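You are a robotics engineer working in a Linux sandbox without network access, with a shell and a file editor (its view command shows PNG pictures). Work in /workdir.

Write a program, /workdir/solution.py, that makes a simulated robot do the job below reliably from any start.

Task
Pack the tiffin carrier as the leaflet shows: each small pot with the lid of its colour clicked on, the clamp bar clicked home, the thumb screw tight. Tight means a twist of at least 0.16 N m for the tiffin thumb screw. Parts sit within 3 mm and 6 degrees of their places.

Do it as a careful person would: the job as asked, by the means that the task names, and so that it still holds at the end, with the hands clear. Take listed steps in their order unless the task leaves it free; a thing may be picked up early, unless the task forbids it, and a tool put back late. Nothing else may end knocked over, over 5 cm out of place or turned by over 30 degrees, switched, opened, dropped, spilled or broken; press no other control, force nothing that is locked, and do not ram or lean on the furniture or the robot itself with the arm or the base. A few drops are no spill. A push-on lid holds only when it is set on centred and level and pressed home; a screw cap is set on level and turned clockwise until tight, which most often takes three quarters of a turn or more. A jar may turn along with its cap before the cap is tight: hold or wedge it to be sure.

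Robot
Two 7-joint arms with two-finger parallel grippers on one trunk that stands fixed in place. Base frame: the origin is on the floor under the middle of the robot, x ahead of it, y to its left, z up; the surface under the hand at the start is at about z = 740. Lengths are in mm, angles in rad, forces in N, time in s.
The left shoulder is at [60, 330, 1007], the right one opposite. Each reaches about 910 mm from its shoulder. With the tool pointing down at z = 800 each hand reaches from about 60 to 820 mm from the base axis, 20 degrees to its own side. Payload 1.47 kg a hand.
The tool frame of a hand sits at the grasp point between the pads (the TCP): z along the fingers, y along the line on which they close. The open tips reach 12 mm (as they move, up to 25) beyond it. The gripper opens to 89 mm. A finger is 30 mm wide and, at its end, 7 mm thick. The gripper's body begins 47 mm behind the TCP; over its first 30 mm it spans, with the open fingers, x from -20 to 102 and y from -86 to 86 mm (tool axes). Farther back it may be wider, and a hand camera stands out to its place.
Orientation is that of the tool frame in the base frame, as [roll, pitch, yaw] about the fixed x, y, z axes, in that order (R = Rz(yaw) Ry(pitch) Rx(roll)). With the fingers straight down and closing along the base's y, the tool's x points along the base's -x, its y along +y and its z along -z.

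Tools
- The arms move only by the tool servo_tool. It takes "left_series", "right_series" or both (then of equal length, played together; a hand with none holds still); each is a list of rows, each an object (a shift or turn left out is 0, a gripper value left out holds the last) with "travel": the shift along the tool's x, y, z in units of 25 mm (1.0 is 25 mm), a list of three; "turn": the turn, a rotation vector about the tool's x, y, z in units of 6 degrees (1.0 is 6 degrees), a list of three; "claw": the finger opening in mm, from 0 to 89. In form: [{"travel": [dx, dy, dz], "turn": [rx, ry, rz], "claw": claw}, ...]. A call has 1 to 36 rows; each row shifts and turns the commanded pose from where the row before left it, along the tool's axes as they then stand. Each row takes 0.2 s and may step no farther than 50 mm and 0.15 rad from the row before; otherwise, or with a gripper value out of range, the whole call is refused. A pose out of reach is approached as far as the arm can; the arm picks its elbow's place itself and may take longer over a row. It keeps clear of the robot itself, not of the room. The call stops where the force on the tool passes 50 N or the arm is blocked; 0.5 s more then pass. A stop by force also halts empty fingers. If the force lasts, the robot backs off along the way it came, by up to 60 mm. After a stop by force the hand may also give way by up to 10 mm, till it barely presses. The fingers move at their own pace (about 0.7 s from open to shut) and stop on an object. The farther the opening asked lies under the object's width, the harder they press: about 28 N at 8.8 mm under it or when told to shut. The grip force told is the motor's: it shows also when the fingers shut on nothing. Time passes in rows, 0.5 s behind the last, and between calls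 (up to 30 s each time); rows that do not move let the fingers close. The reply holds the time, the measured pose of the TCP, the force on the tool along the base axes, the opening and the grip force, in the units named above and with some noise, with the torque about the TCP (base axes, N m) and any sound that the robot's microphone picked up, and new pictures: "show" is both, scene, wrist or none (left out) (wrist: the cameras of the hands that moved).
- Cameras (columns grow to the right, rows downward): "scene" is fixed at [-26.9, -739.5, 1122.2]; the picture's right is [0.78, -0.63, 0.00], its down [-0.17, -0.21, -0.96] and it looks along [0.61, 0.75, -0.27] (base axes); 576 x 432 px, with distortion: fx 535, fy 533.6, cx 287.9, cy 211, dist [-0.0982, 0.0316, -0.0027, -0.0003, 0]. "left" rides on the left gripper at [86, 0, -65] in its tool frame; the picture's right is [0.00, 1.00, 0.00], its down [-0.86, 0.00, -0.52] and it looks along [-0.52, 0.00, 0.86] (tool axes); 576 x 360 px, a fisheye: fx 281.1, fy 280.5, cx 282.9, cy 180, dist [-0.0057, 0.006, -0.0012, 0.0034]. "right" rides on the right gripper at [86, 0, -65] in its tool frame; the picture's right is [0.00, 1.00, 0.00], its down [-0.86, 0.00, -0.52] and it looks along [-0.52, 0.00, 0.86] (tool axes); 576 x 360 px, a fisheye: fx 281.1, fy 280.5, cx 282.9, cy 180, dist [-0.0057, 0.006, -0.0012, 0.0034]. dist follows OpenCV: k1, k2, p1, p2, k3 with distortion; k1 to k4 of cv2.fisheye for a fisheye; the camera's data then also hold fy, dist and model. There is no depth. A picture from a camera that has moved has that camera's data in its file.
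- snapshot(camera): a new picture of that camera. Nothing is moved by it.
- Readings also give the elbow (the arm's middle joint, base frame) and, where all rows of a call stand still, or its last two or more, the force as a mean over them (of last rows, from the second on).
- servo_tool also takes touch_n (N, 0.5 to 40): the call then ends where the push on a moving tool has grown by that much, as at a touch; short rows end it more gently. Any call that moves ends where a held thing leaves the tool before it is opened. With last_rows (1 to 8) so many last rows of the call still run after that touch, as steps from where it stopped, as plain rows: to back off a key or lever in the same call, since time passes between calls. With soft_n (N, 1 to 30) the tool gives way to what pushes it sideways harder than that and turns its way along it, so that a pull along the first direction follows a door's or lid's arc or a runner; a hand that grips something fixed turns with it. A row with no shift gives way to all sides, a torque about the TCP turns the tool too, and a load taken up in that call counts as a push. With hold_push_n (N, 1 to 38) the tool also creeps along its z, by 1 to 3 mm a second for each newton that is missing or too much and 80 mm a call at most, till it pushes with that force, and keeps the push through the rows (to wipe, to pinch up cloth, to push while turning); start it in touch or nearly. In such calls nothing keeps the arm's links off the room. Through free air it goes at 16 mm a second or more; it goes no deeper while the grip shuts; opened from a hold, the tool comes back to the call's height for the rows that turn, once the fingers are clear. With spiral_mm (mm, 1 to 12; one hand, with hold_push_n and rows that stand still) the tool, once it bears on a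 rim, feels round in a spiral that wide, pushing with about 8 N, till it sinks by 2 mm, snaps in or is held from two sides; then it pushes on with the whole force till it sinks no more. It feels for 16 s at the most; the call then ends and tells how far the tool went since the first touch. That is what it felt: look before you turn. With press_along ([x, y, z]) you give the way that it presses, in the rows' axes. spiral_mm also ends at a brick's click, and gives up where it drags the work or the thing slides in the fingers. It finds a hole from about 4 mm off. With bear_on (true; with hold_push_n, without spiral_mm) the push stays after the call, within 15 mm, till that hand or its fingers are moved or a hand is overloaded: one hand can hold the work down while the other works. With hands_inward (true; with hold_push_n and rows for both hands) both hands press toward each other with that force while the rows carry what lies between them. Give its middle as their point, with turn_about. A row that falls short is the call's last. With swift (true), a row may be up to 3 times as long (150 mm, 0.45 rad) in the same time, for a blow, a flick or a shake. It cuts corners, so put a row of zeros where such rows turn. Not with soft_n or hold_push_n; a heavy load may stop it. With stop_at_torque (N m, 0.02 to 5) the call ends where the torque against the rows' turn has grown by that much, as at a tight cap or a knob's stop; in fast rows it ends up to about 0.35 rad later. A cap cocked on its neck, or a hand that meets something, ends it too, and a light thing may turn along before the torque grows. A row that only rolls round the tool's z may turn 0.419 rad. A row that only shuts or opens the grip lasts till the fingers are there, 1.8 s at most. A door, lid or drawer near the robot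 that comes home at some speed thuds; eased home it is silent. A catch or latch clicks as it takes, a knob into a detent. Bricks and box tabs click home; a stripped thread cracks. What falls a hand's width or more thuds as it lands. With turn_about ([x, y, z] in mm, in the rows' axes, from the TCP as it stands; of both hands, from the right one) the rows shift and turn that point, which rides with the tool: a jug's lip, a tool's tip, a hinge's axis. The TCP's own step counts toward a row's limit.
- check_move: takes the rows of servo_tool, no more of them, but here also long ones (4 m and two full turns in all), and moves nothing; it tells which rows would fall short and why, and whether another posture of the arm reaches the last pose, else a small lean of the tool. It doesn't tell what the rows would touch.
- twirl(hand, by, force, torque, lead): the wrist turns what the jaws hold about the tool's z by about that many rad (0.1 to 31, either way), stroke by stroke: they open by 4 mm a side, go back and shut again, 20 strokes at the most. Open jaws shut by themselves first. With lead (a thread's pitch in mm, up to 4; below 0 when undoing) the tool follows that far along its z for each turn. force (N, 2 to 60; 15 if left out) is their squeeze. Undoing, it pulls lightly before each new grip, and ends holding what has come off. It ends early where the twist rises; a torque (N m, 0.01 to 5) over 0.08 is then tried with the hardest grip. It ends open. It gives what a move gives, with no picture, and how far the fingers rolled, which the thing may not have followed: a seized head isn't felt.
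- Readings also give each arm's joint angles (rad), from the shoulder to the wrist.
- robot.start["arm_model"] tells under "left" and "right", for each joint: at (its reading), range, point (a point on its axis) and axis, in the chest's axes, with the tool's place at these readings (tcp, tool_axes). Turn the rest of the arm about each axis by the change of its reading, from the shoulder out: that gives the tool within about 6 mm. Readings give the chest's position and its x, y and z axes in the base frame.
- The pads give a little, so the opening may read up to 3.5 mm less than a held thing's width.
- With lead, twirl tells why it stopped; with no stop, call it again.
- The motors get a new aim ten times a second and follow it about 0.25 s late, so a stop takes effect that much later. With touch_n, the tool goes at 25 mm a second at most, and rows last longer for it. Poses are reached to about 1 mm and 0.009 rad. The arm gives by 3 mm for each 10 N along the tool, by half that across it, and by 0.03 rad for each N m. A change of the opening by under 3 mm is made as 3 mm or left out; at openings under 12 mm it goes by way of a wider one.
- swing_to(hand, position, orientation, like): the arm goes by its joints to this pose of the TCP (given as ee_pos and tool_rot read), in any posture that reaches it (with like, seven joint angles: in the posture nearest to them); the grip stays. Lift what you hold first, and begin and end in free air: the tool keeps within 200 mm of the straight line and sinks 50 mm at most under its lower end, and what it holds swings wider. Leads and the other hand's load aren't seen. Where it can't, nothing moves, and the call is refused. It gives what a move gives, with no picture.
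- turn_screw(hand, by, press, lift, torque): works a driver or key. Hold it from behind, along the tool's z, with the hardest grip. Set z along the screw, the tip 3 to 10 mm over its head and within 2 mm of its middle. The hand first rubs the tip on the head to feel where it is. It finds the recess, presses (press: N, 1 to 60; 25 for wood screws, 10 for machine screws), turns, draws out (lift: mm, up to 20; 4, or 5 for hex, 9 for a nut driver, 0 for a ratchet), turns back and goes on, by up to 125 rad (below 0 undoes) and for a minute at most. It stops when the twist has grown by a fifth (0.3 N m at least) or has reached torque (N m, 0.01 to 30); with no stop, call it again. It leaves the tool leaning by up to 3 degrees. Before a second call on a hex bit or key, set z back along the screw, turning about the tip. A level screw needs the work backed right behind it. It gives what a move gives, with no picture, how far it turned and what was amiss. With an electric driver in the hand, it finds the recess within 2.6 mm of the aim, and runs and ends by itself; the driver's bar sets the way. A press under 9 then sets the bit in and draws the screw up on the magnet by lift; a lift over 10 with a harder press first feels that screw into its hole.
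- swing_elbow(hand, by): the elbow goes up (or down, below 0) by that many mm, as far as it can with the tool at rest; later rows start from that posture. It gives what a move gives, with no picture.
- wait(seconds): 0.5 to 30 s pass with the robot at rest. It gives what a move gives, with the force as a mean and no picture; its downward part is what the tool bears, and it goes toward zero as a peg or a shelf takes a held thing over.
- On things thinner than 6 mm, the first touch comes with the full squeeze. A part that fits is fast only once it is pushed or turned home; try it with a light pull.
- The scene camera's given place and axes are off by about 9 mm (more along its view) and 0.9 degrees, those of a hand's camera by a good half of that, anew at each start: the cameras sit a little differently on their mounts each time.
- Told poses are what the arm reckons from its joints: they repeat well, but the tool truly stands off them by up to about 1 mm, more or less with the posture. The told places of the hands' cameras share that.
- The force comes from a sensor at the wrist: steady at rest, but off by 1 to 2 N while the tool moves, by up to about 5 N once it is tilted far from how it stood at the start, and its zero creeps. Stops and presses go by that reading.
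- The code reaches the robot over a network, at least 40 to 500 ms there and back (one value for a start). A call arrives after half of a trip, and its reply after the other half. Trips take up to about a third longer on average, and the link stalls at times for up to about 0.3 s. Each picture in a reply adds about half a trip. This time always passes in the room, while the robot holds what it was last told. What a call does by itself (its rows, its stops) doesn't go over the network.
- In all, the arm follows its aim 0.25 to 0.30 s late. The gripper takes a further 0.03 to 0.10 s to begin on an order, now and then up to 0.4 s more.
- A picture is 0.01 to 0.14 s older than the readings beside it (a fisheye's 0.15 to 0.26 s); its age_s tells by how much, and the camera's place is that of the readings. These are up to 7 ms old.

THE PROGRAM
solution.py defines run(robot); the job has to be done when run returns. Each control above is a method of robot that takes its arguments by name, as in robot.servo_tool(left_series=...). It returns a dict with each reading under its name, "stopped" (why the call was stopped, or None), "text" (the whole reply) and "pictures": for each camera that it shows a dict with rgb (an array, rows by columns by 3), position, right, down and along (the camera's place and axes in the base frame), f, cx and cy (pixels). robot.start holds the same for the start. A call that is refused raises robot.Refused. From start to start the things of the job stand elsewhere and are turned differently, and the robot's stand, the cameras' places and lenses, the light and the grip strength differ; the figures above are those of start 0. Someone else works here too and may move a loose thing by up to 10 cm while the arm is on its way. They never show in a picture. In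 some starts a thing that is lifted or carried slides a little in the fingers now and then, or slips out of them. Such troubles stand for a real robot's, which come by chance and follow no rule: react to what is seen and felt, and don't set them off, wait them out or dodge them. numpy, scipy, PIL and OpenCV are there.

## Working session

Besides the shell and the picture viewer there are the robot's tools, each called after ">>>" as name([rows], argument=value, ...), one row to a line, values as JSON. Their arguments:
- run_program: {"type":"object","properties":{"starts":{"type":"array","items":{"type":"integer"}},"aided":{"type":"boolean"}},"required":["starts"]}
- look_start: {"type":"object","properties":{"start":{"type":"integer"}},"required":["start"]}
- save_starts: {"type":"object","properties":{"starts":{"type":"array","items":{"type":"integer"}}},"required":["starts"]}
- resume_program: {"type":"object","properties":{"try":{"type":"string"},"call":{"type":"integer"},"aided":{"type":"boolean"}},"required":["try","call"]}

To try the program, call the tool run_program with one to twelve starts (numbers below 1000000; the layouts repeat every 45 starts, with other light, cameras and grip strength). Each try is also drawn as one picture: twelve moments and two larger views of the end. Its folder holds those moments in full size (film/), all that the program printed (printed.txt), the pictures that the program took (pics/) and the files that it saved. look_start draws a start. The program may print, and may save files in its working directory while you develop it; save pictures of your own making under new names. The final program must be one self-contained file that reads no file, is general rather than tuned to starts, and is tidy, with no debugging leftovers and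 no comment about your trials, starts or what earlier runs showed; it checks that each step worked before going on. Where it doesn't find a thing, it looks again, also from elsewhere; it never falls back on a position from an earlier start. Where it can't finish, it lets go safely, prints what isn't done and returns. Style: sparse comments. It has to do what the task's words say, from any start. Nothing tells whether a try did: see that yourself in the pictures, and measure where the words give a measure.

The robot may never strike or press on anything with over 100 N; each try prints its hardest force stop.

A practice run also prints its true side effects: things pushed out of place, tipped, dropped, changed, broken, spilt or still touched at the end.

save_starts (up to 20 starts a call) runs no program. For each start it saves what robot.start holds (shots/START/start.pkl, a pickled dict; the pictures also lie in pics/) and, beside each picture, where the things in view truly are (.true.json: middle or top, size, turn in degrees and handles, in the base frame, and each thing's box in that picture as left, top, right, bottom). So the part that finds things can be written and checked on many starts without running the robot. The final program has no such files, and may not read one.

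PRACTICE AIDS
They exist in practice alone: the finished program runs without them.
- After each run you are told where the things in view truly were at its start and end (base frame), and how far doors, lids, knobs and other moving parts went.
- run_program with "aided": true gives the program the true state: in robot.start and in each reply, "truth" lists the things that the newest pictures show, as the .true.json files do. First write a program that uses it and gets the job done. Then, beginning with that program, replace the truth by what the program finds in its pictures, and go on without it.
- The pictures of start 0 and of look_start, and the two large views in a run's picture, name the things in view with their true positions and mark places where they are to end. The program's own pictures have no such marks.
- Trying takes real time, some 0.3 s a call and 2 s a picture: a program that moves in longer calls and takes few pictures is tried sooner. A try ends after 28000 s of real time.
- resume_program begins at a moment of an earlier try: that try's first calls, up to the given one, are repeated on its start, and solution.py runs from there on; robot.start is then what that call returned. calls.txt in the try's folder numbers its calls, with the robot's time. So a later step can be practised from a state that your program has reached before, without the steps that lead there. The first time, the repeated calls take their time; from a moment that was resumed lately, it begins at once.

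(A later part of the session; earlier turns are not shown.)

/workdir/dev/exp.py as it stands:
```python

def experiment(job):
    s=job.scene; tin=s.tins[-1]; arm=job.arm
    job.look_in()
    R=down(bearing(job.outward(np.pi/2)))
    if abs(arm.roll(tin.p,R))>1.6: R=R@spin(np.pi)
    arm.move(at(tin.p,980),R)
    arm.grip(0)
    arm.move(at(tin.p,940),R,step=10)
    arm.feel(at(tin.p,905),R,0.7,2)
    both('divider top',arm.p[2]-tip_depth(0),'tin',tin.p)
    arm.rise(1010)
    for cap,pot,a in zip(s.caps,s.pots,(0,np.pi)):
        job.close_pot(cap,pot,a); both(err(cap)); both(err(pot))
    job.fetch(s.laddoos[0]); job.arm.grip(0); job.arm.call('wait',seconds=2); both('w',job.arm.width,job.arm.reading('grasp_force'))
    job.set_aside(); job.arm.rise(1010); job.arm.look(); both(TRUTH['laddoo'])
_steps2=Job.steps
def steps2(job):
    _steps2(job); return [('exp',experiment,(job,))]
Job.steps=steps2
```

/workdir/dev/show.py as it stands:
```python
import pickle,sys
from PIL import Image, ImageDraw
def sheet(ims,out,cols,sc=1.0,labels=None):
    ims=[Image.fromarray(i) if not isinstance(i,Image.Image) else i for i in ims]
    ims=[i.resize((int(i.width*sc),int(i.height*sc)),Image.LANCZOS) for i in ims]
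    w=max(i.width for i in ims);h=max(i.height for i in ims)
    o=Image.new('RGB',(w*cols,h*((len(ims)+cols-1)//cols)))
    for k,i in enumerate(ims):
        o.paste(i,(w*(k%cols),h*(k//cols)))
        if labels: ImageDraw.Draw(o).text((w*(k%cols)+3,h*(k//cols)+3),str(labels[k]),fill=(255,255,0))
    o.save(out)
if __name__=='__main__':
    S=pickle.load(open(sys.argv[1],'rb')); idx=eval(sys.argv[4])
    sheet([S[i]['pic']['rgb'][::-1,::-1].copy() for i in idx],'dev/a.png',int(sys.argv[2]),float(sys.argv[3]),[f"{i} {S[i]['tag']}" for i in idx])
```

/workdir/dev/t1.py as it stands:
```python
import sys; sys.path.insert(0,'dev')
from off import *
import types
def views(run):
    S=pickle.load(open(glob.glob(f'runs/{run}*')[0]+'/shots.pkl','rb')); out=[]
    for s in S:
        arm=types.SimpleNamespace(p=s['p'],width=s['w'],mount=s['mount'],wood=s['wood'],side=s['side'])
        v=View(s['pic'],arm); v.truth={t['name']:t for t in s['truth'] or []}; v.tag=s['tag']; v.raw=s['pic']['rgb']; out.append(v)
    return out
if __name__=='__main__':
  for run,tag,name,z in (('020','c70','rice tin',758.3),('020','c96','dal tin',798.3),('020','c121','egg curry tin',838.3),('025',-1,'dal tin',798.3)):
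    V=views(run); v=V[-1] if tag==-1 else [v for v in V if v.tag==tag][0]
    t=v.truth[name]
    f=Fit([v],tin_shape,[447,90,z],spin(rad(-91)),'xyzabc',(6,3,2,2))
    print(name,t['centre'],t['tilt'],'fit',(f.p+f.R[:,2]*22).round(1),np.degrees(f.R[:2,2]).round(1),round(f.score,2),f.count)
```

```bash
cd /workdir && cat src/h_scene.py; cat dev/dbg.py; cat dev/mk.py; cat dev/sum.py
```

```text
# ---------------------------------------------------------------- the scene

MOUNT_SPREAD = np.array([0.01, 0.01, 0.01, 5, 5, 5, 0.01])


def facing(views, p, radius, least=0.3):
    """The views that best show what lies around a place."""
    ring = p + arc(radius, 10, 'step', spacing=radius / 3)[0][None]
    weights = np.array([view.read(view.clear, ring)[1].mean() for view in views])
    return [views[k] for k in np.argsort(-weights)[:8] if weights[k] > least]


def sighting(view, thing, p, R):
    """A fit in one view alone that bears with a camera not yet calibrated."""
    points = ground(at(p, BOARD), thing.radius + 34)
    cue = thing.cue([view], points) * (norm(points - at(p, BOARD), axis=-1) < 30)
    return thing.fit([view], points[np.unravel_index(cue.argmax(), cue.shape)], R, 'xy', (6, 3, 2))


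def calibrate(arm, views, things, rough):
    """Adjusts the camera's mount till all its views agree on where the things are."""
    views = [view for view in views if view.arm is arm]
    for first in (rough, False, False):
        seen = []
        for thing in things:
            fits = [sighting(view, thing, thing.p, thing.R) if first else thing.fit([view], thing.p, thing.R, 'xy', (4, 2))
                    for view in facing(views, thing.p, thing.radius)]
            marks = [mark for fit in fits for mark in fit.marks
                     if fit.score > 0.45 and fit.count > 30 and (first or norm(fit.p - thing.p) < 6)]
            if len(marks) > 1:
                seen.append((thing, marks))
        if not seen:
            return

        def misfit(x):
            arm.mount = x[:7] * MOUNT_SPREAD
            return np.concatenate([residuals(marks, spin(d[2] / 100) @ thing.R * (1 + d[3] / 100 * (1 - UP)), thing.p + at(d, 0))
                                   for (thing, marks), d in zip(seen, x[7:].reshape(-1, 4))])

        x = np.r_[arm.mount / MOUNT_SPREAD, np.zeros(4 * len(seen))]
        for scale in (4, 1.5) if first else (0.7,):
            x = adjust(misfit, x, scale, np.r_[np.ones(7), np.tile([1e-3, 1e-3, 0.1, 1], len(seen))])
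        arm.mount = x[:7] * MOUNT_SPREAD
        for (thing, _), d in zip(seen, x[7:].reshape(-1, 4)):
            thing.p, thing.R = thing.p + at(d, 0), spin(d[2] / 100) @ thing.R


@lru_cache
def hand_points(opening):
    """Points on the hand's outline in the tool frame."""
    half, tip = opening / 2, tip_depth(opening)
    link = np.interp(opening, [0, 26, 45, 89], [56, 63, 72, 87])
    boxes = [(-15, 15, half, half + 7, tip - 40, tip), (-4, 4, half, half + 12, tip - 40, tip - 8),
             (-10, 10, half, half + 32, tip - 52, tip - 38), (-8, 8, 0, link, -68, -42), (-25, 25, 0, 52, -80, -47),
             (-36, 36, 0, 52, -140, -80), (-56, -35, 0, 17, -120, -80), (30, 110, 0, 17, -100, -62), (-38, 38, 0, 38, -190, -140)]
    points = []
    for k, box in enumerate(boxes):
        axes = [np.linspace(a, b, int((b - a) / (8 if k < 2 else 18)) + 2) for a, b in np.reshape(box, (3, 2))]
        points.append(np.stack(np.meshgrid(*axes), -1).reshape(-1, 3))
    return np.vstack(points + [part * [1, -1, 1] for part in points])


class Scene:
    def __init__(self):
        self.frame, self.board = Frame('frame'), None
        self.tins = [Tin('rice tin'), Tin('dal tin', 'yellow'), Tin('egg curry tin', 'red'), Tin('divided tin')]
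        self.pots = [Pot('pickle pot', 'red'), Pot('chutney pot', 'green')]
        self.caps = [Cap('pickle pot lid', 'red'), Cap('chutney pot lid', 'green')]
        self.laddoos = [Laddoo('first laddoo', 'orange'), Laddoo('second laddoo', 'orange')]
        self.lid, self.bar, self.screw = Lid('lid'), Bar('clamp bar'), Screw('thumb screw', 'yellow')
        self.loose = self.tins + self.pots + self.caps + self.laddoos + [self.lid, self.bar, self.screw]
        self.packed = []

    @property
    def top(self):
        """The uppermost round part of the carrier."""
        return ([self.frame] + [thing for thing in self.packed if isinstance(thing, (Tin, Lid))])[-1]

    @property
    def level(self):
        return self.top.p[2] + (TIN_HEIGHT if isinstance(self.top, Tin) else 7)

    def pack(self, thing):
        if thing in self.loose:
            self.loose.remove(thing)
            self.packed.append(thing)

    def carries(self, thing):
        """Whether a thing was last in or over the carrier."""
        return thing.p is not None and norm((thing.p - self.frame.p)[:2]) < 60

    def find_frame(self, views):
        points, best = ground([500, 70, BOARD], (320, 500)), (0.5, None)
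        for peak in peaks(self.frame.cue(views, points), points, 80, 12, 0.12):
            for yaw in rad([-90, -102, -78]):
                fits = [sighting(view, self.frame, points[peak], spin(yaw)) for view in facing(views, points[peak], 58)]
                score = sum(fit.score * fit.count for fit in fits) / (sum(fit.count for fit in fits) + 60)
                if score > best[0]:
                    best = score, max(fits, key=lambda fit: fit.score * fit.count)
        if best[1]:
            self.frame.take(best[1])
        return best[1] is not None

    def measure_board(self, views):
        self.board = Fit(views, board_shape, self.frame.p + self.frame.R @ BOARD_MIDDLE, self.frame.R, 'xyc', (8, 4, 2))
        wood = self.board.p + ground(np.zeros(3), BOARD_HALF - 20)[::6, ::6] @ self.board.R.T
        for arm in {view.arm for view in views}:
            tints, weights = zip(*(view.read(view.tint, wood) for view in views if view.arm is arm))
            arm.wood = np.median(np.array(tints)[np.array(weights) > 0.3], 0)

    def inside(self, p):
        """How far within the board's edge a place lies."""
        return (BOARD_HALF - np.abs((p - self.board.p) @ self.board.R)[..., :2]).min(-1)

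    def blocks(self, but=(), fixtures=True):
        frame = self.frame
        blocks = [(*frame.p[:2], self.level + 20 * (self.top is self.lid), 60)]
        for end in (-1, 1):
            blocks += [(*(frame.p + frame.R @ [end * 63, 0, FRAME_HEIGHT]), 9),
                       (*at(frame.p + frame.R[:, 0] * end * 63, self.level), 15)]
        if fixtures:
            blocks += [(*(self.board.p + self.board.R @ [x, y, z]), radius) for x, y, z, radius in FIXTURES]
        for thing in self.loose:
            if thing.p is not None and thing not in but:
                blocks += thing.blocks()
        return np.array(blocks)

    def clearance(self, points, blocks):
        """How much room these points have. The wall beyond the tins and the leaflet behind the board count too."""
        out = np.hypot(points[:, :1] - blocks[:, 0], points[:, 1:2] - blocks[:, 1]) - blocks[:, 3]
        local = (points - self.board.p) @ self.board.R
        return min(np.maximum(out, points[:, 2:] - blocks[:, 2] + 3).min(),
                   np.maximum(-self.inside(points), points[:, 2] - BOARD + 7).min(), points[:, 2].min() - TABLE + 7,
                   (BOARD_HALF[1] + 42 + 0.55 * local[:, 2] - local[:, 1]).min(), (BOARD_HALF[0] + 155 + local[:, 0]).min())

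    def unpacked(self, view):
        """The view with the stack masked out."""
        levels = np.linspace(BOARD, self.level, 6)
        stack = np.vstack([at(self.frame.p, 0) + arc(60, z, 'step', spacing=15)[0] for z in levels])
        return view.without(stack) if self.packed else view

    def rate(self, thing, views, fits):
        for fit in fits:
            fit.score *= thing.likeness(views, fit)
        return fits

    def candidates(self, thing, views, middle, half, count):
        """Fits of a thing around a place, away from the things already known."""
        points = ground(at(middle, BOARD), np.add(half, thing.radius))
        points[self.inside(points) < 0, 2] = TABLE
        cue, fits = thing.cue(views, points) * (np.abs(points - middle)[..., :2] <= half).all(-1), []
        for x, y, _, radius in self.blocks([thing], False):
            cue[np.hypot(points[..., 0] - x, points[..., 1] - y) < radius + (25 if thing.radius > 50 else 4)] = 0
        for peak in peaks(cue, points, min(1.6 * thing.radius, 80), count, 0.15):
            seen = facing(views, points[peak], thing.radius)
            if seen:
                fits += self.rate(thing, seen, thing.guesses(seen, points[peak], float(self.inside(points[peak]))))
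        return fits

    def search(self, things, views, middle, half, least=0.38, count=6):
        """Looks for things afresh; the surest match of each size is settled first. Gives those not found."""
        missing = list(things)
        for kinds in ((Tin, Lid), (Pot, Cap, Laddoo, Screw), Bar):
            offers = [(fit, thing) for thing in things if isinstance(thing, kinds)
                      for fit in self.candidates(thing, views, middle, half, count)]
            for fit, thing in sorted(offers, key=lambda offer: -offer[0].score):
                taken = any(norm((other.p - fit.p)[:2]) < 0.7 * (other.radius + thing.radius)
                            for other in things if isinstance(other, kinds) and other not in missing)
                if thing in missing and fit.score > least and not taken:
                    thing.take(fit)
                    missing.remove(thing)
        return missing

    def still_there(self, thing, view, wary=True):
        fit = thing.fit([view], thing.p, thing.R)
        return fit.score * (thing.likeness([view], fit) if wary else 1) > 0.38 and norm(fit.p - thing.p) < 6

    def refine(self, thing, views):
        inside = float(self.inside(thing.p))
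        fits = [thing.fit(views, thing.p, thing.R)]
        if inside < 15 or isinstance(thing, Screw):
            fits += thing.guesses(views, at(thing.p, BOARD if inside > 0 else TABLE), inside)
        thing.take(max(self.rate(thing, views, fits), key=lambda fit: fit.score))

    def review(self, view, but):
        """Follows up the things that are no longer where they were."""
        for thing in self.loose:
            if thing is not but and thing.p is not None and facing([view], thing.p, thing.radius, 0.65):
                if not self.still_there(thing, view):
                    p, R = thing.p, thing.R
                    self.search([thing], [view], p, 120, 0.55, 3)
                    if norm(thing.p - p) < 15:
                        thing.p, thing.R = p, R

    def follow_carrier(self, views):
        """Measures the carrier's top ring again; False if it has been moved."""
        top = self.top
        ring = [arc(*{Frame: (58, BASE_HEIGHT, 'step'), Tin: (TIN_RADIUS, TIN_HEIGHT, 'ridge'), Lid: (58.6, 7.2, 'step')}[type(top)])]
        fit = Fit(views, lambda eye: ring, top.p, None, 'xy', (5, 3, 2))
        if fit.count < 45 or fit.score > 0.4 and norm(fit.p - top.p) < 4:
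            if fit.count > 80 and top is not self.frame:
                top.p = fit.p
            return True
        points = ground(top.p, 170)
        for peak in peaks(edge_maps(views, points, ring)[0], points, 30, 3, 0.25):
            found = Fit(views, lambda eye: ring, points[peak])
            if found.score > max(0.55, fit.score + 0.15):
                shift = found.p - top.p
                for thing in [self.frame] + self.packed:
                    thing.p = thing.p + shift
                return norm(shift) < 4
        return True

    def measure_frame(self, views):
        shape = frame_shape(self.level - BOARD if self.packed else 0)
        fit = Fit(views, shape, self.frame.p, self.frame.R, 'xyc', (6, 3, 2))
        if fit.score > 0.45 and fit.count > 40 and norm((fit.p - self.top.p)[:2]) < 4:
            self.frame.take(fit)


# ======== dev wrapper
import pickle, base64, time, traceback
np.set_printoptions(precision=1, suppress=True, linewidth=220)
SHOTS=[]; TRUTH={}; LOG=open('log.txt','w'); NCALL=[0]
def log(*a): print(*a,file=LOG); LOG.flush()
def both(*a): print(*a); log(*a)
_call=Arm.call
def call(self,control,**args):
    r=_call(self,control,**args); NCALL[0]+=1
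    seen=set()
    for t in r.get('truth') or []:
        if t['name'] not in seen: TRUTH[t['name']]=[]
        seen.add(t['name']); TRUTH[t['name']].append(t)
    n=len(args.get(self.side+'_series',[]))
    extra=[l[:110] for l in r['text'].split('\n') if not l.startswith(('left_','right_','chest','clock','stopped','stops so','picture')) and 'joints allow' not in l and l.strip()]
    log(f"  c{NCALL[0]} {self.side[0]} {control[:5]} n{n}",{k:v for k,v in args.items() if 'series' not in k and k!='hand'} or '','p',self.p,'yaw %.0f lean %.0f'%(np.degrees(wrap(yaw_of(self.R))),np.degrees(np.arccos(np.clip(-self.R[2,2],-1,1)))),'F',self.force,'w',self.width,self.reading('grasp_force'),'q7 %.1f'%self.q[6],'E%d,%d,%d'%tuple(self.reading('elbow')),(r['stopped'] or '')[:90],extra or '')
    if control=='twirl': log('     TEXT',r['text'].split('right_elbow' if self.side=='right' else 'left_elbow')[-1].replace('\n',' | ')[-200:])
    if args.get('show'):
        pic=dict(r['pictures'][self.side])
        SHOTS.append(dict(tag=f'c{NCALL[0]}',side=self.side,pic=pic,p=self.p,R=self.R,w=self.width,truth=r.get('truth'),mount=self.mount.copy(),wood=self.wood))
        log('  shot',len(SHOTS)-1)
    return r
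Arm.call=call
NAME={'lid':'tiffin lid','clamp bar':'tiffin clamp bar','thumb screw':'tiffin thumb screw','frame':'tiffin frame','first laddoo':'laddoo','second laddoo':'laddoo'}
def err(t,p=None,R=None):
    p=t.p if p is None else p; R=t.R if R is None else R
    if p is None: return 'MISSING'
    c=p+R[:,2]*{Screw:-12,Bar:8,Frame:104}.get(type(t),t.height/2)
    tilt=np.degrees(np.arccos(np.clip(R[2,2],-1,1)))
    ts=TRUTH.get(NAME.get(t.name,t.name))
    if not ts: return f'{p} tilt {tilt:.0f}'
    x=min(ts,key=lambda x:norm((x['centre']-c)[:2]))
    dy=wrap(np.degrees(bearing(R[:,0]))-x['yaw'],180) if isinstance(t,(Tin,Bar,Frame)) else 0
    return f"{p} err {c-x['centre']} dyaw {dy:.1f} tilt {tilt:.0f}/{x['tilt']}"
def wrapm(cls,name,after):
    f=getattr(cls,name)
    def g(self,*a,**k):
        r=f(self,*a,**k); after(self,r,*a,**k); return r
    setattr(cls,name,g)
wrapm(Thing,'take',lambda s,r,fit:log('    take',s.name,err(s),'sc %.2f n %d'%(fit.score,fit.count)))
wrapm(Hold,'measure',lambda s,r,v:log('    hold',s.thing.name,s.p,'ax',np.degrees(s.R[:2,2]),err(s.thing,*s.pose)))
wrapm(Job,'choose_grasp',lambda s,r,arm,t,f:log('     grasp',t.name,(g:=r[0]).p,'yaw %.0f lean %.0f'%(np.degrees(wrap(yaw_of(g.R))),np.degrees(np.arcsin(g.R[2,0]))),g.direct,'room %.1f'%r[1]))
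wrapm(Scene,'still_there',lambda s,r,t,*v:r or log('    NOT THERE',t.name,err(t)))
wrapm(Scene,'search',lambda s,r,ts,*a,**k:log('    search',[t.name for t in ts] if len(ts)<3 else 'all','missing',[t.name for t in r]))
wrapm(Scene,'follow_carrier',lambda s,r,v:log('    carrier',r,s.top.name,err(s.top)))
wrapm(Job,'nested',lambda s,r,t,*a:log('    nested',r,LASTFIT[0],err(t)))
wrapm(Job,'in_compartment',lambda s,r,t,sh,a:log('    compartment',r,t.p-s.compartment(a),err(t)))
LASTFIT=[None]
wrapm(Job,'lower',lambda s,r,p,*a:log('    lower',r,'want',p,'got',s.hold.pose[0]))
for nm in ('hunt','set_aside'):
    def mk(nm,f):
        def g(self,*a): both('  !!',nm,*[getattr(x,'name','') for x in a]); return f(self,*a)
        return g
    setattr(Job,nm,mk(nm,getattr(Job,nm)))
_init=Trouble.__init__
Trouble.__init__=lambda s,*a:(both('  !! TROUBLE',NCALL[0],str(a[0])[:100]),_init(s,*a))[1]
def dump(job):
    b=job.scene.board
    if b is not None: b.marks=[]
    return dict(scene={k:v for k,v in job.scene.__dict__.items()},arms=[(a.mount,a.wood) for a in job.arms],arm=job.arm and job.arm.side)
def plain(job):
    s=job.scene; allt=[s.frame]+s.tins+s.pots+s.caps+s.laddoos+[s.lid,s.bar,s.screw]
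    return dict(things={t.name:(t.p,t.R) for t in allt},packed=[t.name for t in s.packed],board=(s.board.p,s.board.R),arms=[(a.mount,a.wood) for a in job.arms],arm=job.arm and job.arm.side)
def restore(job,d):
    s=job.scene; allt={t.name:t for t in [s.frame]+s.loose}
    for n,(p,R) in d['things'].items(): allt[n].p,allt[n].R=p,R
    for n in d['packed']: s.pack(allt[n])
    s.board=Fit([],board_shape,*d['board'])
    for a,(m,w) in zip(job.arms,d['arms']): a.mount,a.wood=m,w
    job.arm={'left':job.left,'right':job.right,None:None}[d['arm']]
STATES={}
_steps=Job.steps
def steps(job):
    out=[]; L=_steps(job); first=0
    if RESUME:
        first,c,d=pickle.loads(base64.b64decode(RESUME)); restore(job,d); NCALL[0]=c
    for k,(words,f,args) in enumerate(L):
        def g(*a,k=k,f=f,words=words):
            log('STEP',k,words); t=time.time()
            r=f(*a)
            STATES[k+1]=(k+1,NCALL[0],plain(job)); pickle.dump(STATES,open('states.pkl','wb'))
            if k==0:
                for a_ in job.arms: log('    mount',a_.mount*[573,573,573,10,10,10,1000]/10)
                for t_ in [job.scene.frame]+job.scene.loose: log('    found',t_.name,err(t_))
            log('DONE',k,'call',NCALL[0],'%.0fs'%(time.time()-t),err(a[0]) if a else '')
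            return r
        if first<=k<LAST: out.append((words,g,args))
    return out
Job.steps=steps
_run=run
def run(robot):
    t=time.time()
    try: _run(robot)
    except Exception: both(traceback.format_exc()[-900:])
    both('steps done',max(STATES,default=0),'calls',NCALL[0],'shots',len(SHOTS),'%.0fs'%(time.time()-t))
    for s in SHOTS: s['pic']={k:v for k,v in s['pic'].items()}
    pickle.dump(SHOTS,open('shots.pkl','wb'))

_fit=Fit.__init__
def fit_init(self,views,shape,p,R=None,free='xy',reaches=(8,4,2.5,2),axes=np.eye(3),pivot=0.0):
    _fit(self,views,shape,p,R,free,reaches,axes,pivot)
    if 'zab' in free: LASTFIT[0]=(self.p,np.degrees(self.R[:2,2]),round(self.score,2))
    if axes is not None and not np.allclose(axes,np.eye(3)):
        log('      fit',free,reaches[0],'sc %.2f n %d'%(self.score,self.count),'dp',axes.T@(self.p-p),'dr',np.degrees(axes.T@rotvec(self.R@R.T)))
Fit.__init__=fit_init
import sys,glob,pickle,base64,py_compile
# usage: mk.py final | mk.py [last] [run step]
src=''.join(open(f).read() for f in sorted(glob.glob('/workdir/src/*.py')))
a=sys.argv[1:]
if a!=['final']:
    res=None
    if len(a)>1:
        st=pickle.load(open(glob.glob(f'/workdir/runs/{a[1]}*')[0]+'/states.pkl','rb'))[int(a[2])]
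        res=base64.b64encode(pickle.dumps(st)).decode(); print('resume at call',st[1])
    src+=f'\nRESUME={res!r}\nLAST={a[0] if a else 99}\n'+open('/workdir/dev/dbg.py').read()
import os
if os.environ.get('EXP'): src+=open('/workdir/dev/exp.py').read()
open('/workdir/solution.py','w').write(src); py_compile.compile('/workdir/solution.py',doraise=True)
import sys,re,glob
import numpy as np
for run in sorted(r for a in sys.argv[1:] for r in glob.glob('runs/'+a+'*')):
    step=0; ev=[]; grip=0; press=[]; lastF=0
    for l in open(run+'/log.txt'):
        if l.startswith('STEP'): step=int(l.split()[1])
        m=re.match(r'  c(\d+) .* F \[(.*?)\] w (\S+) (\S+)',l)
        if m:
            c=m[1]
            if step in (9,10) and 29<float(m[3])<34: grip=max(grip,float(m[4]))
            if 'snap' in l: press.append('%d:%.0f'%(step,float(m[2].split()[2])))
            if 'out of reach' in l and 'swing' not in l: ev.append(f'{step}:reach@{c}')
            if 'thud' in l or 'crack' in l: ev.append(f'{step}:'+l[l.index('heard'):].strip()[:30])
        for k,t in (('lower False','blocked'),('nested False','unnested'),('compartment False','off'),('NOT THERE','gone'),('carrier False','moved'),('!! hunt','hunt'),('!! set_aside','aside')):
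            if k in l: ev.append(f'{step}:{t}@{c}'+('(%s)'%l.split()[2][:5] if t=='gone' else ''))
        if 'TROUBLE' in l: ev.append(f'{step}:TROUBLE@{c}')
        m=re.match(r'    hold .* err \[(.*?)\]',l)
        if m and np.linalg.norm(np.array(m[1].split(),float)[:2])>2: ev.append(f'{step}:holderr@{c}[{" ".join(m[1].split())}]')
        m=re.match(r'    compartment True \[(.*?)\]',l)
        if m and np.linalg.norm(np.array(m[1].split(),float))>1.6: ev.append(f'{step}:near[{" ".join(m[1].split())}]')
    print(run[5:],'grip %.0f'%grip,'snap',' '.join(press),'|',' '.join(ev)[:900])
```

```bash
cd /workdir && ls runs | tail -8; R=$(ls -d runs/032*14*); grep -n "STEP 13" $R/log.txt; awk '/STEP 13/{f=1} f' $R/log.txt | grep -v "^  c[0-9]\|shot" | cut -c1-170 | head -90
```

```text
031_start2
031_start3
031_start4
031_start6
032_start10
032_start14
032_start15
032_start4
807:STEP 13 the thumb screw in the bar
999:STEP 13 the thumb screw in the bar
STEP 13 the thumb screw in the bar
     grasp thumb screw [ 214.1 -205.6  775.2] yaw 90 lean 0 True room 6.3
    take thumb screw [ 215.3 -198.9  756.4] err [ 0.4 -1.   0.5] dyaw 0.0 tilt 66/66 sc 0.87 n 159
     grasp thumb screw [ 215.2 -205.9  775.2] yaw 89 lean 0 True room 6.3
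    take thumb screw [ 215.4 -198.9  756.4] err [ 0.6 -0.9  0.5] dyaw 0.0 tilt 66/66 sc 0.90 n 268
     grasp thumb screw [ 215.3 -205.9  775.2] yaw 89 lean 0 True room 6.3
    take thumb screw [ 215.3 -198.7  756.4] err [ 0.6 -0.8  0.5] dyaw 0.0 tilt 66/66 sc 0.86 n 348
     grasp thumb screw [ 215.2 -205.7  775.2] yaw 89 lean 0 True room 6.3
      fit xyzb 8 sc 0.87 n 47 dp [-4.6 -0.3  5.4] dr [  0.  -18.2   0. ]
      fit xyzb 22 sc 0.68 n 66 dp [-4.1 -0.4  5. ] dr [ -0.  -20.6   0. ]
      fit xy 5 sc 0.60 n 45 dp [-0.8 -0.9  0. ] dr [0. 0. 0.]
    hold thumb screw [-10.5   0.5  26.1] ax [57.  0.] [447.8  -6.3 996.8] err [ 1.5 -2.  -3.6] dyaw 0.0 tilt 18/1
    carrier True lid [448.7 -11.5 918.3] err [0.7 0.5 0.3] dyaw 0.0 tilt 0/0
    lower False want [449.   -9.7 983.5] got [448.5  -9.6 992.1]
      fit xyzb 8 sc 0.80 n 47 dp [ 0.3 -0.1 -0.3] dr [-0.   1.3  0. ]
      fit xyzb 22 sc 0.80 n 47 dp [ 0.2 -0.1 -0.1] dr [-0.   1.4  0. ]
      fit xy 5 sc 0.70 n 54 dp [ 0.1 -0.1 -0. ] dr [0. 0. 0.]
    hold thumb screw [-10.4   0.4  26.1] ax [57.  0.] [ 449.6   -9.1 1005.9] err [ 1.6 -0.2 -4.1] dyaw 0.0 tilt 0/18
    carrier True lid [448.7 -11.5 918.3] err [0.7 0.5 0.3] dyaw 0.0 tilt 0/0
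    lower False want [449.   -9.7 983.5] got [449.2  -9.8 992.3]
      fit xyzb 8 sc 0.74 n 56 dp [ 0.4 -0.1 -0.4] dr [-0.  -0.9  0. ]
      fit xyzb 22 sc 0.85 n 47 dp [ 0.2 -0.1 -0.3] dr [-0.   0.4  0. ]
      fit xy 5 sc 0.75 n 54 dp [-0.1 -0.1 -0. ] dr [0. 0. 0.]
    hold thumb screw [-10.4   0.3  26.1] ax [57.  0.] [ 448.9   -9.5 1005.2] err [ 0.9 -0.5 -3.8] dyaw 0.0 tilt 0/18
    carrier True lid [448.7 -11.5 918.3] err [0.7 0.5 0.3] dyaw 0.0 tilt 0/0
    lower False want [449.2 -11.  983.5] got [449.  -11.1 992. ]
      fit xyzb 8 sc 0.79 n 50 dp [ 0.5  0.  -0.4] dr [-0.  -1.5  0. ]
      fit xyzb 22 sc 0.82 n 47 dp [ 0.4  0.  -0.3] dr [-0.   0.1  0. ]
      fit xy 5 sc 0.67 n 54 dp [-0. -0.  0.] dr [0. 0. 0.]
    hold thumb screw [-10.5   0.3  26.1] ax [57.  0.] [ 449.1   -9.  1005.3] err [ 1.1 -0.  -3.7] dyaw 0.0 tilt 0/18
    carrier True lid [448.7 -11.5 918.3] err [0.7 0.5 0.3] dyaw 0.0 tilt 0/0
    lower False want [448.8  -8.4 983.5] got [448.4  -7.4 992.4]
      fit xyzb 8 sc 0.79 n 47 dp [ 0.3  0.1 -0.3] dr [-0.   0.7  0. ]
      fit xyzb 22 sc 0.77 n 47 dp [ 0.2  0.1 -0.2] dr [-0.  1. -0.]
      fit xy 5 sc 0.71 n 54 dp [ 0.   0.1 -0. ] dr [0. 0. 0.]
    hold thumb screw [-10.4   0.4  26.1] ax [57.  0.] [ 449.5   -9.6 1005. ] err [ 1.5  0.3 -4. ] dyaw 0.0 tilt 0/17
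    carrier True lid [448.7 -11.5 918.3] err [0.7 0.5 0.3] dyaw 0.0 tilt 0/0
    lower False want [450.3  -9.5 983.5] got [450.3 -10.3 992.2]
      fit xyzb 8 sc 0.74 n 64 dp [ 0.6  0.1 -0.5] dr [-0.  -2.2 -0. ]
      fit xyzb 22 sc 0.82 n 47 dp [ 0.2  0.  -0.2] dr [ 0.   0.1 -0. ]
      fit xy 5 sc 0.71 n 54 dp [-0.1  0.  -0. ] dr [0. 0. 0.]
    hold thumb screw [-10.5   0.5  26.1] ax [57.  0.] [ 449.2   -8.7 1005.6] err [ 1.2  0.3 -3.4] dyaw 0.0 tilt 0/18
    carrier True lid [448.7 -11.5 918.3] err [0.7 0.5 0.3] dyaw 0.0 tilt 0/0
    lower False want [447.7  -9.9 983.5] got [447.6 -10.2 992.4]
      fit xyzb 8 sc 0.72 n 52 dp [ 0.4 -0.  -0.3] dr [ 0.  -1.6 -0. ]
      fit xyzb 22 sc 0.78 n 66 dp [ 0.6  0.1 -0.4] dr [ 0.  -2.3 -0. ]
      fit xy 5 sc 0.69 n 54 dp [-0. -0. -0.] dr [0. 0. 0.]
    hold thumb screw [-10.5   0.4  26.1] ax [57.  0.] [ 448.9   -9.  1004.7] err [ 0.9 -0.1 -4.3] dyaw 0.0 tilt 0/17
    carrier True lid [448.7 -11.5 918.3] err [0.7 0.5 0.3] dyaw 0.0 tilt 0/0
    lower False want [450.5 -10.8 983.5] got [450.7 -10.4 992.1]
      fit xyzb 8 sc 0.78 n 52 dp [ 0.6 -0.  -0.4] dr [-0.  -1.4  0. ]
      fit xyzb 22 sc 0.77 n 50 dp [ 0.4 -0.  -0.3] dr [-0.   0.4  0. ]
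      fit xy 5 sc 0.72 n 54 dp [ 0.1 -0.   0. ] dr [0. 0. 0.]
    hold thumb screw [-10.4   0.4  26.1] ax [57.  0.] [ 448.8   -9.2 1005.1] err [ 0.7 -0.3 -3.9] dyaw 0.0 tilt 1/17
    carrier True lid [448.7 -11.5 918.3] err [0.7 0.5 0.3] dyaw 0.0 tilt 0/0
    lower False want [447.5  -8.6 983.5] got [447.7  -8.8 992.6]
      fit xyzb 8 sc 0.75 n 56 dp [ 0.5 -0.  -0.4] dr [ 0.  -1.6 -0. ]
      fit xyzb 22 sc 0.78 n 68 dp [ 0.7  0.1 -0.5] dr [-0.  -2.3 -0. ]
      fit xy 5 sc 0.74 n 54 dp [-0.  0.  0.] dr [0. 0. 0.]
    hold thumb screw [-10.4   0.4  26.1] ax [57.  0.] [ 448.4   -9.7 1005.2] err [ 1.4 -0.7 -3.8] dyaw 0.0 tilt 0/18
    carrier True lid [448.7 -11.5 918.3] err [0.7 0.5 0.3] dyaw 0.0 tilt 0/0
    lower False want [447.9 -11.2 983.5] got [448.1 -11.4 992.3]
      fit xyzb 8 sc 0.86 n 62 dp [ 0.6  0.1 -0.5] dr [-0.  -1.8 -0. ]
      fit xyzb 22 sc 0.78 n 54 dp [ 0.6 -0.  -0.5] dr [ 0.  -1.5 -0. ]
      fit xy 5 sc 0.70 n 54 dp [-0.1 -0.  -0. ] dr [0. 0. 0.]
    hold thumb screw [-10.5   0.4  26.1] ax [57.  0.] [ 448.9   -9.  1005.5] err [ 0.9 -0.1 -3.5] dyaw 0.0 tilt 0/17
    carrier True lid [448.7 -11.5 918.3] err [0.7 0.5 0.3] dyaw 0.0 tilt 0/0
    lower False want [450.1  -8.2 983.5] got [449.8  -7.7 992.5]
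      fit xyzb 8 sc 0.81 n 47 dp [ 0.4  0.1 -0.4] dr [-0.   0.3  0. ]
      fit xyzb 22 sc 0.79 n 47 dp [ 0.3  0.  -0.3] dr [-0.   0.7  0. ]
      fit xy 5 sc 0.69 n 54 dp [0. 0. 0.] dr [0. 0. 0.]
    hold thumb screw [-10.5   0.4  26.1] ax [57.  0.] [ 448.9   -9.7 1004.5] err [ 0.9 -0.7 -3.5] dyaw 0.0 tilt 0/18
    carrier True lid [448.7 -11.5 918.3] err [0.7 0.5 0.3] dyaw 0.0 tilt 0/0
    lower False want [449.4 -12.3 983.5] got [449.4 -11.9 991.7]
      fit xyzb 8 sc 0.82 n 47 dp [ 0.2  0.  -0.2] dr [-0.   0.5  0. ]
      fit xyzb 22 sc 0.82 n 47 dp [ 0.2 -0.  -0.1] dr [0.  0.4 0. ]
      fit xy 5 sc 0.68 n 54 dp [ 0. -0.  0.] dr [0. 0. 0.]
    hold thumb screw [-10.5   0.4  26.1] ax [57.  0.] [ 449.5   -9.4 1005.1] err [ 1.4 -0.5 -3.9] dyaw 0.0 tilt 0/18
    carrier True lid [448.7 -11.5 918.3] err [0.7 0.5 0.3] dyaw 0.0 tilt 0/0
    lower False want [448.6  -7.1 983.5] got [448.7  -7.6 992.3]
  !! TROUBLE 505 the thumb screw does not go into its place
  !! set_aside
    lower True want [296.4  54.9 766.8] got [297.   54.4 763.7]
STEP 13 the thumb screw in the bar
     grasp thumb screw [286.9  60.2 783.1] yaw 150 lean 15 False room 11.2
    take thumb screw [294.8  55.9 768.4] err [0.2 0.4 0.5] dyaw 0.0 tilt 66/66 sc 0.67 n 205
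     grasp thumb screw [284.8  61.8 784.7] yaw 150 lean 15 False room 12.8
    take thumb screw [294.2  56.1 768.4] err [-0.3  0.5  0.5] dyaw 0.0 tilt 66/66 sc 0.62 n 409
     grasp thumb screw [284.2  62.  784.7] yaw 150 lean 15 False room 12.8
    take thumb screw [294.3  56.1 768.4] err [-0.3  0.4  0.5] dyaw 0.0 tilt 66/66 sc 0.60 n 404
```

```bash
cd /workdir && R=$(ls -d runs/032*14*); awk '/STEP 13/{f=1} f' $R/log.txt | grep -v "^  c[0-9]\|shot" | cut -c1-170 | tail -n +90 | head -60; cat dev/u5.py; cat dev/pick.py; grep -h "hold thumb" -B3 runs/03[012]*/log.txt | grep -v "^  c\|shot\|^--" | head -5
```

```text
    take thumb screw [294.3  56.1 768.4] err [-0.3  0.4  0.5] dyaw 0.0 tilt 66/66 sc 0.60 n 404
     grasp thumb screw [284.4  62.1 784.7] yaw 149 lean 15 False room 12.8
  !! set_aside
    lower True want [280.4  38.9 766.8] got [279.2  37.8 770.5]
     grasp thumb screw [273.2  34.3 785.6] yaw -150 lean 0 False room 16.7
    NOT THERE thumb screw [279.2  37.8 766.8] err [-8.4 -4.2  3.8] dyaw 0.0 tilt 90/66
    take thumb screw [287.3  42.6 768.4] err [-1.2  0.2  0.5] dyaw 0.0 tilt 66/66 sc 0.70 n 205
    search ['thumb screw'] missing []
     grasp thumb screw [281.3  39.1 787.2] yaw -150 lean 0 False room 18.3
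    take thumb screw [287.6  42.4 766.8] err [0.1 0.2 3.8] dyaw 0.0 tilt 90/66 sc 0.56 n 205
     grasp thumb screw [281.5  39.  785.6] yaw -151 lean 0 False room 16.7
    take thumb screw [287.6  42.4 768.4] err [-0.9 -0.1  0.5] dyaw 0.0 tilt 66/66 sc 0.65 n 405
     grasp thumb screw [281.6  38.9 787.2] yaw -150 lean 0 False room 18.3
    take thumb screw [287.5  42.3 768.4] err [-1.1 -0.1  0.5] dyaw 0.0 tilt 66/66 sc 0.61 n 404
     grasp thumb screw [281.5  38.8 787.2] yaw -149 lean 0 False room 18.3
  !! set_aside
    lower True want [280.4  22.9 766.8] got [280.3  23.1 766.4]
     grasp thumb screw [274.3  26.6 785.6] yaw -30 lean 0 True room 16.7
    take thumb screw [281.4  22.6 766.8] err [-0.   0.8 -0.2] dyaw 0.0 tilt 90/90 sc 0.62 n 205
     grasp thumb screw [275.3  25.9 785.6] yaw -29 lean 0 True room 16.7
    take thumb screw [281.8  22.6 766.8] err [ 0.2  0.8 -0.2] dyaw 0.0 tilt 90/90 sc 0.70 n 391
     grasp thumb screw [275.7  26.  785.6] yaw -29 lean 0 True room 16.7
    take thumb screw [282.   22.7 766.8] err [ 0.5  0.8 -0.2] dyaw 0.0 tilt 90/90 sc 0.74 n 336
     grasp thumb screw [275.9  26.1 785.6] yaw -29 lean 0 True room 16.7
      fit xyzb 8 sc 0.88 n 65 dp [ 0.9 -0.2 -1. ] dr [ 0.  1. -0.]
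      fit xyzb 22 sc 0.89 n 66 dp [ 0.9 -0.2 -1. ] dr [-0.  1. -0.]
      fit xy 5 sc 0.82 n 67 dp [ 0.1 -0.1  0. ] dr [0. 0. 0.]
    hold thumb screw [-6.9 -0.2 18.8] ax [57.3 -0.1] [ 448.1  -10.  1020.1] err [ 0.2 -0.   0.1] dyaw 0.0 tilt 0/1
    carrier True lid [448.7 -11.5 918.3] err [0.7 0.5 0.3] dyaw 0.0 tilt 0/0
    lower True want [449.   -9.7 983.5] got [449.3 -10.3 984.1]
    carrier True lid [447.9 -10.6 918.3] err [-0.1  1.4  0.3] dyaw 0.0 tilt 0/0
    take thumb screw [447.6 -10.4 983.5] err [-1.4 -0.4 -0.5] dyaw 0.0 tilt 0/0 sc 0.74 n 79
DONE 13 call 581 132s [447.6 -10.4 983.5] err [-1.4 -0.4 -0.5] dyaw 0.0 tilt 0/0
STEP 14 the thumb screw tight
    carrier True lid [448.2 -11.6 918.3] err [0.2 0.4 0.3] dyaw 0.0 tilt 0/0
    take thumb screw [447.8 -11.5 983.5] err [-1.2 -1.5 -0.5] dyaw 0.0 tilt 0/0 sc 0.63 n 79
     TEXT : [124.0, -285.9, 1294.0] | chest position: [-0.1, -0.1, 1007.0] | chest axes: [[1.0, 0.0, 0.0], [0.0, 1.0, 0.0], [0.0, 0.0, 1.0]] | fingers rolled: 17.994 | st
     TEXT : [126.0, -283.0, 1293.0] | chest position: [-0.1, -0.1, 1007.0] | chest axes: [[1.0, 0.0, 0.0], [0.0, 1.0, 0.0], [0.0, 0.0, 1.0]] | fingers rolled: 16.057 | st
     TEXT est position: [-0.1, -0.1, 1007.0] | chest axes: [[1.0, 0.0, 0.0], [0.0, 1.0, 0.0], [0.0, 0.0, 1.0]] | fingers rolled: 3.211 | strokes: 4 | stopped: the twist a
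DONE 14 call 597 245s [447.8 -11.5 977.2] err [-1.2 -1.5  1.2] dyaw 0.0 tilt 0/0
import sys,re; sys.path.insert(0,'dev')
from t1 import *
def holds(runs,names):
    """view, name, prior in-hand position, log line"""
    out=[]
    for run in runs:
        V=views(run); last=None; dp=None; seen=set()
        for l in open(glob.glob(f'runs/{run}*')[0]+'/log.txt'):
            if l.startswith('  shot'): last=int(l.split()[1]); F=[]
            m=re.match(r'      fit (\w+) (\d+) .*dp \[(.*?)\]',l)
            if m: F.append(np.array(m[3].split(),float))
            m=re.match(r'    hold (.*?) \[(.*?)\]',l)
            if m and m[1] in names and m[1] not in seen:
                seen.add(m[1]); out.append((V[last],m[1],np.array(m[2].split(),float),F,run))
    return out
def marked(v,f,k=4,box=440):
    im=cv2.resize(np.clip((v.raw/255.)**0.6*255,0,255).astype(np.uint8),None,fx=k,fy=k,interpolation=cv2.INTER_CUBIC)
    _,pts,found,nrm,w=f.marks[0]; uv=v.project(f.p+pts@f.R.T)
    for u,g,ww in zip(uv,found,w):
        cv2.circle(im,tuple(((u+.5)*k-.5).round().astype(int).tolist()),1,(0,255,255),-1)
        cv2.circle(im,tuple(((g+.5)*k-.5).round().astype(int).tolist()),1,(255,int(255*(1-ww)),int(255*(1-ww))),-1)
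    c=((uv.min(0)+uv.max(0))/2*k).astype(int); im=np.pad(im,((box,box),(box,box),(0,0)))
    return im[c[1]+box//2:c[1]+box+box//2,c[0]+box//2:c[0]+box+box//2][::-1,::-1].copy()
RUNS29=['026_start0','026_start1']+['029_start%d'%s for s in (3,4,6,7,8)]
if __name__=='__main__':
    ims=[]
    for v,name,h,F,run in holds(RUNS29,('chutney pot',))[1:]:
        p=v.p+v.R@[6,0,39.0]
        f=Fit([v],pot_shape,p,align(UP,-v.R[:,2]),'y',(5,3),v.R); ims.append(marked(v,f)); print(run,round(f.score,2))
    sheet(ims[:6],'dev/a.png',3,1.0)
# pick.py cols scale run:tag,tag run:tag ...
import sys,pickle,glob; sys.path.insert(0,'dev')
from show import sheet
ims=[];lab=[]
for a in sys.argv[3:]:
    run,tags=a.split(':'); S={s['tag']:s for s in pickle.load(open(glob.glob(f'runs/{run}*')[0]+'/shots.pkl','rb'))}
    for t in tags.split(','): ims.append(S['c'+t]['pic']['rgb'][::-1,::-1].copy()); lab.append(run[-3:]+' c'+t)
sheet(ims,'dev/a.png',int(sys.argv[1]),float(sys.argv[2]),lab)
      fit xyzb 8 sc 0.96 n 74 dp [ 0.1 -0.1 -0.2] dr [ 0.   1.2 -0. ]
      fit xyzb 22 sc 0.96 n 74 dp [ 0.1 -0.1 -0.3] dr [-0.   1.2  0. ]
      fit xy 5 sc 0.92 n 74 dp [ 0.1 -0.1  0. ] dr [0. 0. 0.]
    hold thumb screw [-6.8 -0.2 18.7] ax [57.3 -0.2] [ 447.9  140.5 1019. ] err [-0.1  0.5 -0. ] dyaw 0.0 tilt 0/0
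      fit xyzb 8 sc 0.94 n 67 dp [ 0.4 -0.4 -0.9] dr [ 0.  -1.1 -0. ]
```

```bash
cd /workdir && for r in runs/02[5-9]* runs/03*; do grep -H -m1 -B3 "hold thumb" $r/log.txt | grep -v "^  c\|shot" | sed 's/runs.//; s/.log.txt//' | cut -c1-150; done
```

```text
026_start1-      fit xyzb 8 sc 0.90 n 73 dp [-0.6 -0.5 -0.1] dr [ 0.   0.2 -0. ]
026_start1-      fit xyzb 22 sc 0.90 n 73 dp [-0.6 -0.5 -0.1] dr [-0.   0.2 -0. ]
026_start1-      fit xy 5 sc 0.92 n 73 dp [-0.6 -0.5 -0. ] dr [0. 0. 0.]
026_start1:    hold thumb screw [-7.3 -0.1 18.6] ax [57.3 -0.3] [ 449.7   89.5 1021.5] err [-0.3  2.4 -1.5] dyaw 0.0 tilt 0/1
028_start0-      fit xyzb 8 sc 0.88 n 72 dp [-3.   0.1  2.2] dr [-0.  -0.5  0. ]
028_start0-      fit xyzb 22 sc 0.89 n 72 dp [-3.   0.2  2.2] dr [-0.  -0.5  0. ]
028_start0:    hold thumb screw [-10.3  -0.1  20.6] ax [57.3 -0. ] [ 547.4   41.1 1017.2] err [-0.6  3.  -1.8] dyaw 0.0 tilt 1/0
029_start7-      fit xyzb 8 sc 0.83 n 75 dp [-0.3  0.1  0.3] dr [-0.   0.2 -0. ]
029_start7-      fit xyzb 22 sc 0.84 n 75 dp [-0.2  0.   0.3] dr [-0.   0.3 -0. ]
029_start7-      fit xy 5 sc 0.82 n 76 dp [0.1 0.  0. ] dr [0. 0. 0.]
029_start7:    hold thumb screw [-6.3 -0.6 18.5] ax [57.3  0.2] [ 599.8   41.3 1021. ] err [-1.3  0.3  1. ] dyaw 0.0 tilt 0/1
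029_start8-      fit xyzb 8 sc 0.97 n 74 dp [ 0.3  0.3 -0.4] dr [ 0.   0.4 -0. ]
029_start8-      fit xyzb 22 sc 0.97 n 74 dp [ 0.3  0.3 -0.4] dr [ 0.   0.4 -0. ]
029_start8-      fit xy 5 sc 0.95 n 74 dp [-0.1  0.3 -0. ] dr [0. 0. 0.]
029_start8:    hold thumb screw [-7.   0.2 19.2] ax [57.3  0.3] [ 450.5  138.4 1020.1] err [-0.5  0.4  0.1] dyaw 0.0 tilt 0/0
031_start2-      fit xyzb 8 sc 0.96 n 74 dp [ 0.1 -0.1 -0.2] dr [ 0.   1.2 -0. ]
031_start2-      fit xyzb 22 sc 0.96 n 74 dp [ 0.1 -0.1 -0.3] dr [-0.   1.2  0. ]
031_start2-      fit xy 5 sc 0.92 n 74 dp [ 0.1 -0.1  0. ] dr [0. 0. 0.]
031_start2:    hold thumb screw [-6.8 -0.2 18.7] ax [57.3 -0.2] [ 447.9  140.5 1019. ] err [-0.1  0.5 -0. ] dyaw 0.0 tilt 0/0
031_start3-      fit xyzb 8 sc 0.94 n 67 dp [ 0.4 -0.4 -0.9] dr [ 0.  -1.1 -0. ]
031_start3-      fit xyzb 22 sc 0.94 n 67 dp [ 0.4 -0.4 -0.9] dr [ 0. -1. -0.]
031_start3-      fit xy 5 sc 0.68 n 65 dp [-0.7 -0.4  0. ] dr [0. 0. 0.]
031_start3:    hold thumb screw [-7.8 -0.1 19.2] ax [57.3  0.1] [ 448.3   90.2 1017. ] err [-0.7  1.2 -1. ] dyaw 0.0 tilt 0/2
031_start4-      fit xyzb 8 sc 0.94 n 74 dp [-0.1 -0.3 -0.1] dr [ 0.   0.9 -0. ]
031_start4-      fit xyzb 22 sc 0.95 n 74 dp [-0.  -0.3 -0.1] dr [0.  0.9 0. ]
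031_start4-      fit xy 5 sc 0.89 n 74 dp [ 0.1 -0.3 -0. ] dr [0. 0. 0.]
031_start4:    hold thumb screw [-6.4  0.2 18.6] ax [57.3  0.3] [ 548.5   89.3 1020.5] err [-0.6  0.3  0.5] dyaw 0.0 tilt 0/0
031_start6-      fit xyzb 8 sc 0.96 n 66 dp [ 0.2 -1.   0.2] dr [-0.   0.6 -0. ]
031_start6-      fit xyzb 22 sc 0.96 n 66 dp [ 0.2 -1.   0.2] dr [ 0.   0.5 -0. ]
031_start6-      fit xy 5 sc 0.97 n 68 dp [ 0.6 -0.9 -0. ] dr [0. 0. 0.]
031_start6:    hold thumb screw [-7.5  0.1 19.3] ax [57.3  0. ] [ 497.4   -9.4 1019.5] err [-0.6 -0.4  0.5] dyaw 0.0 tilt 0/0
032_start10-      fit xyzb 8 sc 0.96 n 76 dp [ 0.3 -0.1 -0.1] dr [ 0.  1. -0.]
032_start10-      fit xyzb 22 sc 0.96 n 76 dp [ 0.3 -0.1 -0.1] dr [-0.   1.1 -0. ]
032_start10-      fit xy 5 sc 0.95 n 75 dp [ 0.4 -0.1  0. ] dr [0. 0. 0.]
032_start10:    hold thumb screw [-7.2 -0.1 18.8] ax [57.3 -0.2] [ 499.4   40.3 1019.8] err [ 0.4 -0.6 -0.2] dyaw 0.0 tilt 0/0
032_start14-      fit xyzb 8 sc 0.87 n 47 dp [-4.6 -0.3  5.4] dr [  0.  -18.2   0. ]
032_start14-      fit xyzb 22 sc 0.68 n 66 dp [-4.1 -0.4  5. ] dr [ -0.  -20.6   0. ]
032_start14-      fit xy 5 sc 0.60 n 45 dp [-0.8 -0.9  0. ] dr [0. 0. 0.]
032_start14:    hold thumb screw [-10.5   0.5  26.1] ax [57.  0.] [447.8  -6.3 996.8] err [ 1.5 -2.  -3.6] dyaw 0.0 tilt 18/1
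032_start15-      fit xyzb 8 sc 0.94 n 62 dp [ 0.3 -0.5 -0.3] dr [ 0.   0.4 -0. ]
032_start15-      fit xyzb 22 sc 0.94 n 62 dp [ 0.3 -0.5 -0.3] dr [ 0.   0.3 -0. ]
032_start15-      fit xy 5 sc 0.90 n 64 dp [-0.  -0.5 -0. ] dr [0. 0. 0.]
032_start15:    hold thumb screw [-6.8  0.  18.8] ax [57.3 -0.1] [ 498.8   -9.1 1020.1] err [-0.2  0.9  1.1] dyaw 0.0 tilt 0/0
032_start4-      fit xyzb 8 sc 0.97 n 73 dp [-0.3 -0.1  0.1] dr [-0.   0.5 -0. ]
032_start4-      fit xyzb 22 sc 0.95 n 73 dp [-0.2 -0.1  0.1] dr [ 0.   0.5 -0. ]
032_start4-      fit xy 5 sc 0.95 n 73 dp [ 0.  -0.1 -0. ] dr [0. 0. 0.]
032_start4:    hold thumb screw [-7.2  0.2 18.6] ax [57.3 -0.1] [ 548.5   89.1 1020.1] err [-0.5  0.1  0.1] dyaw 0.0 tilt 0/1
```

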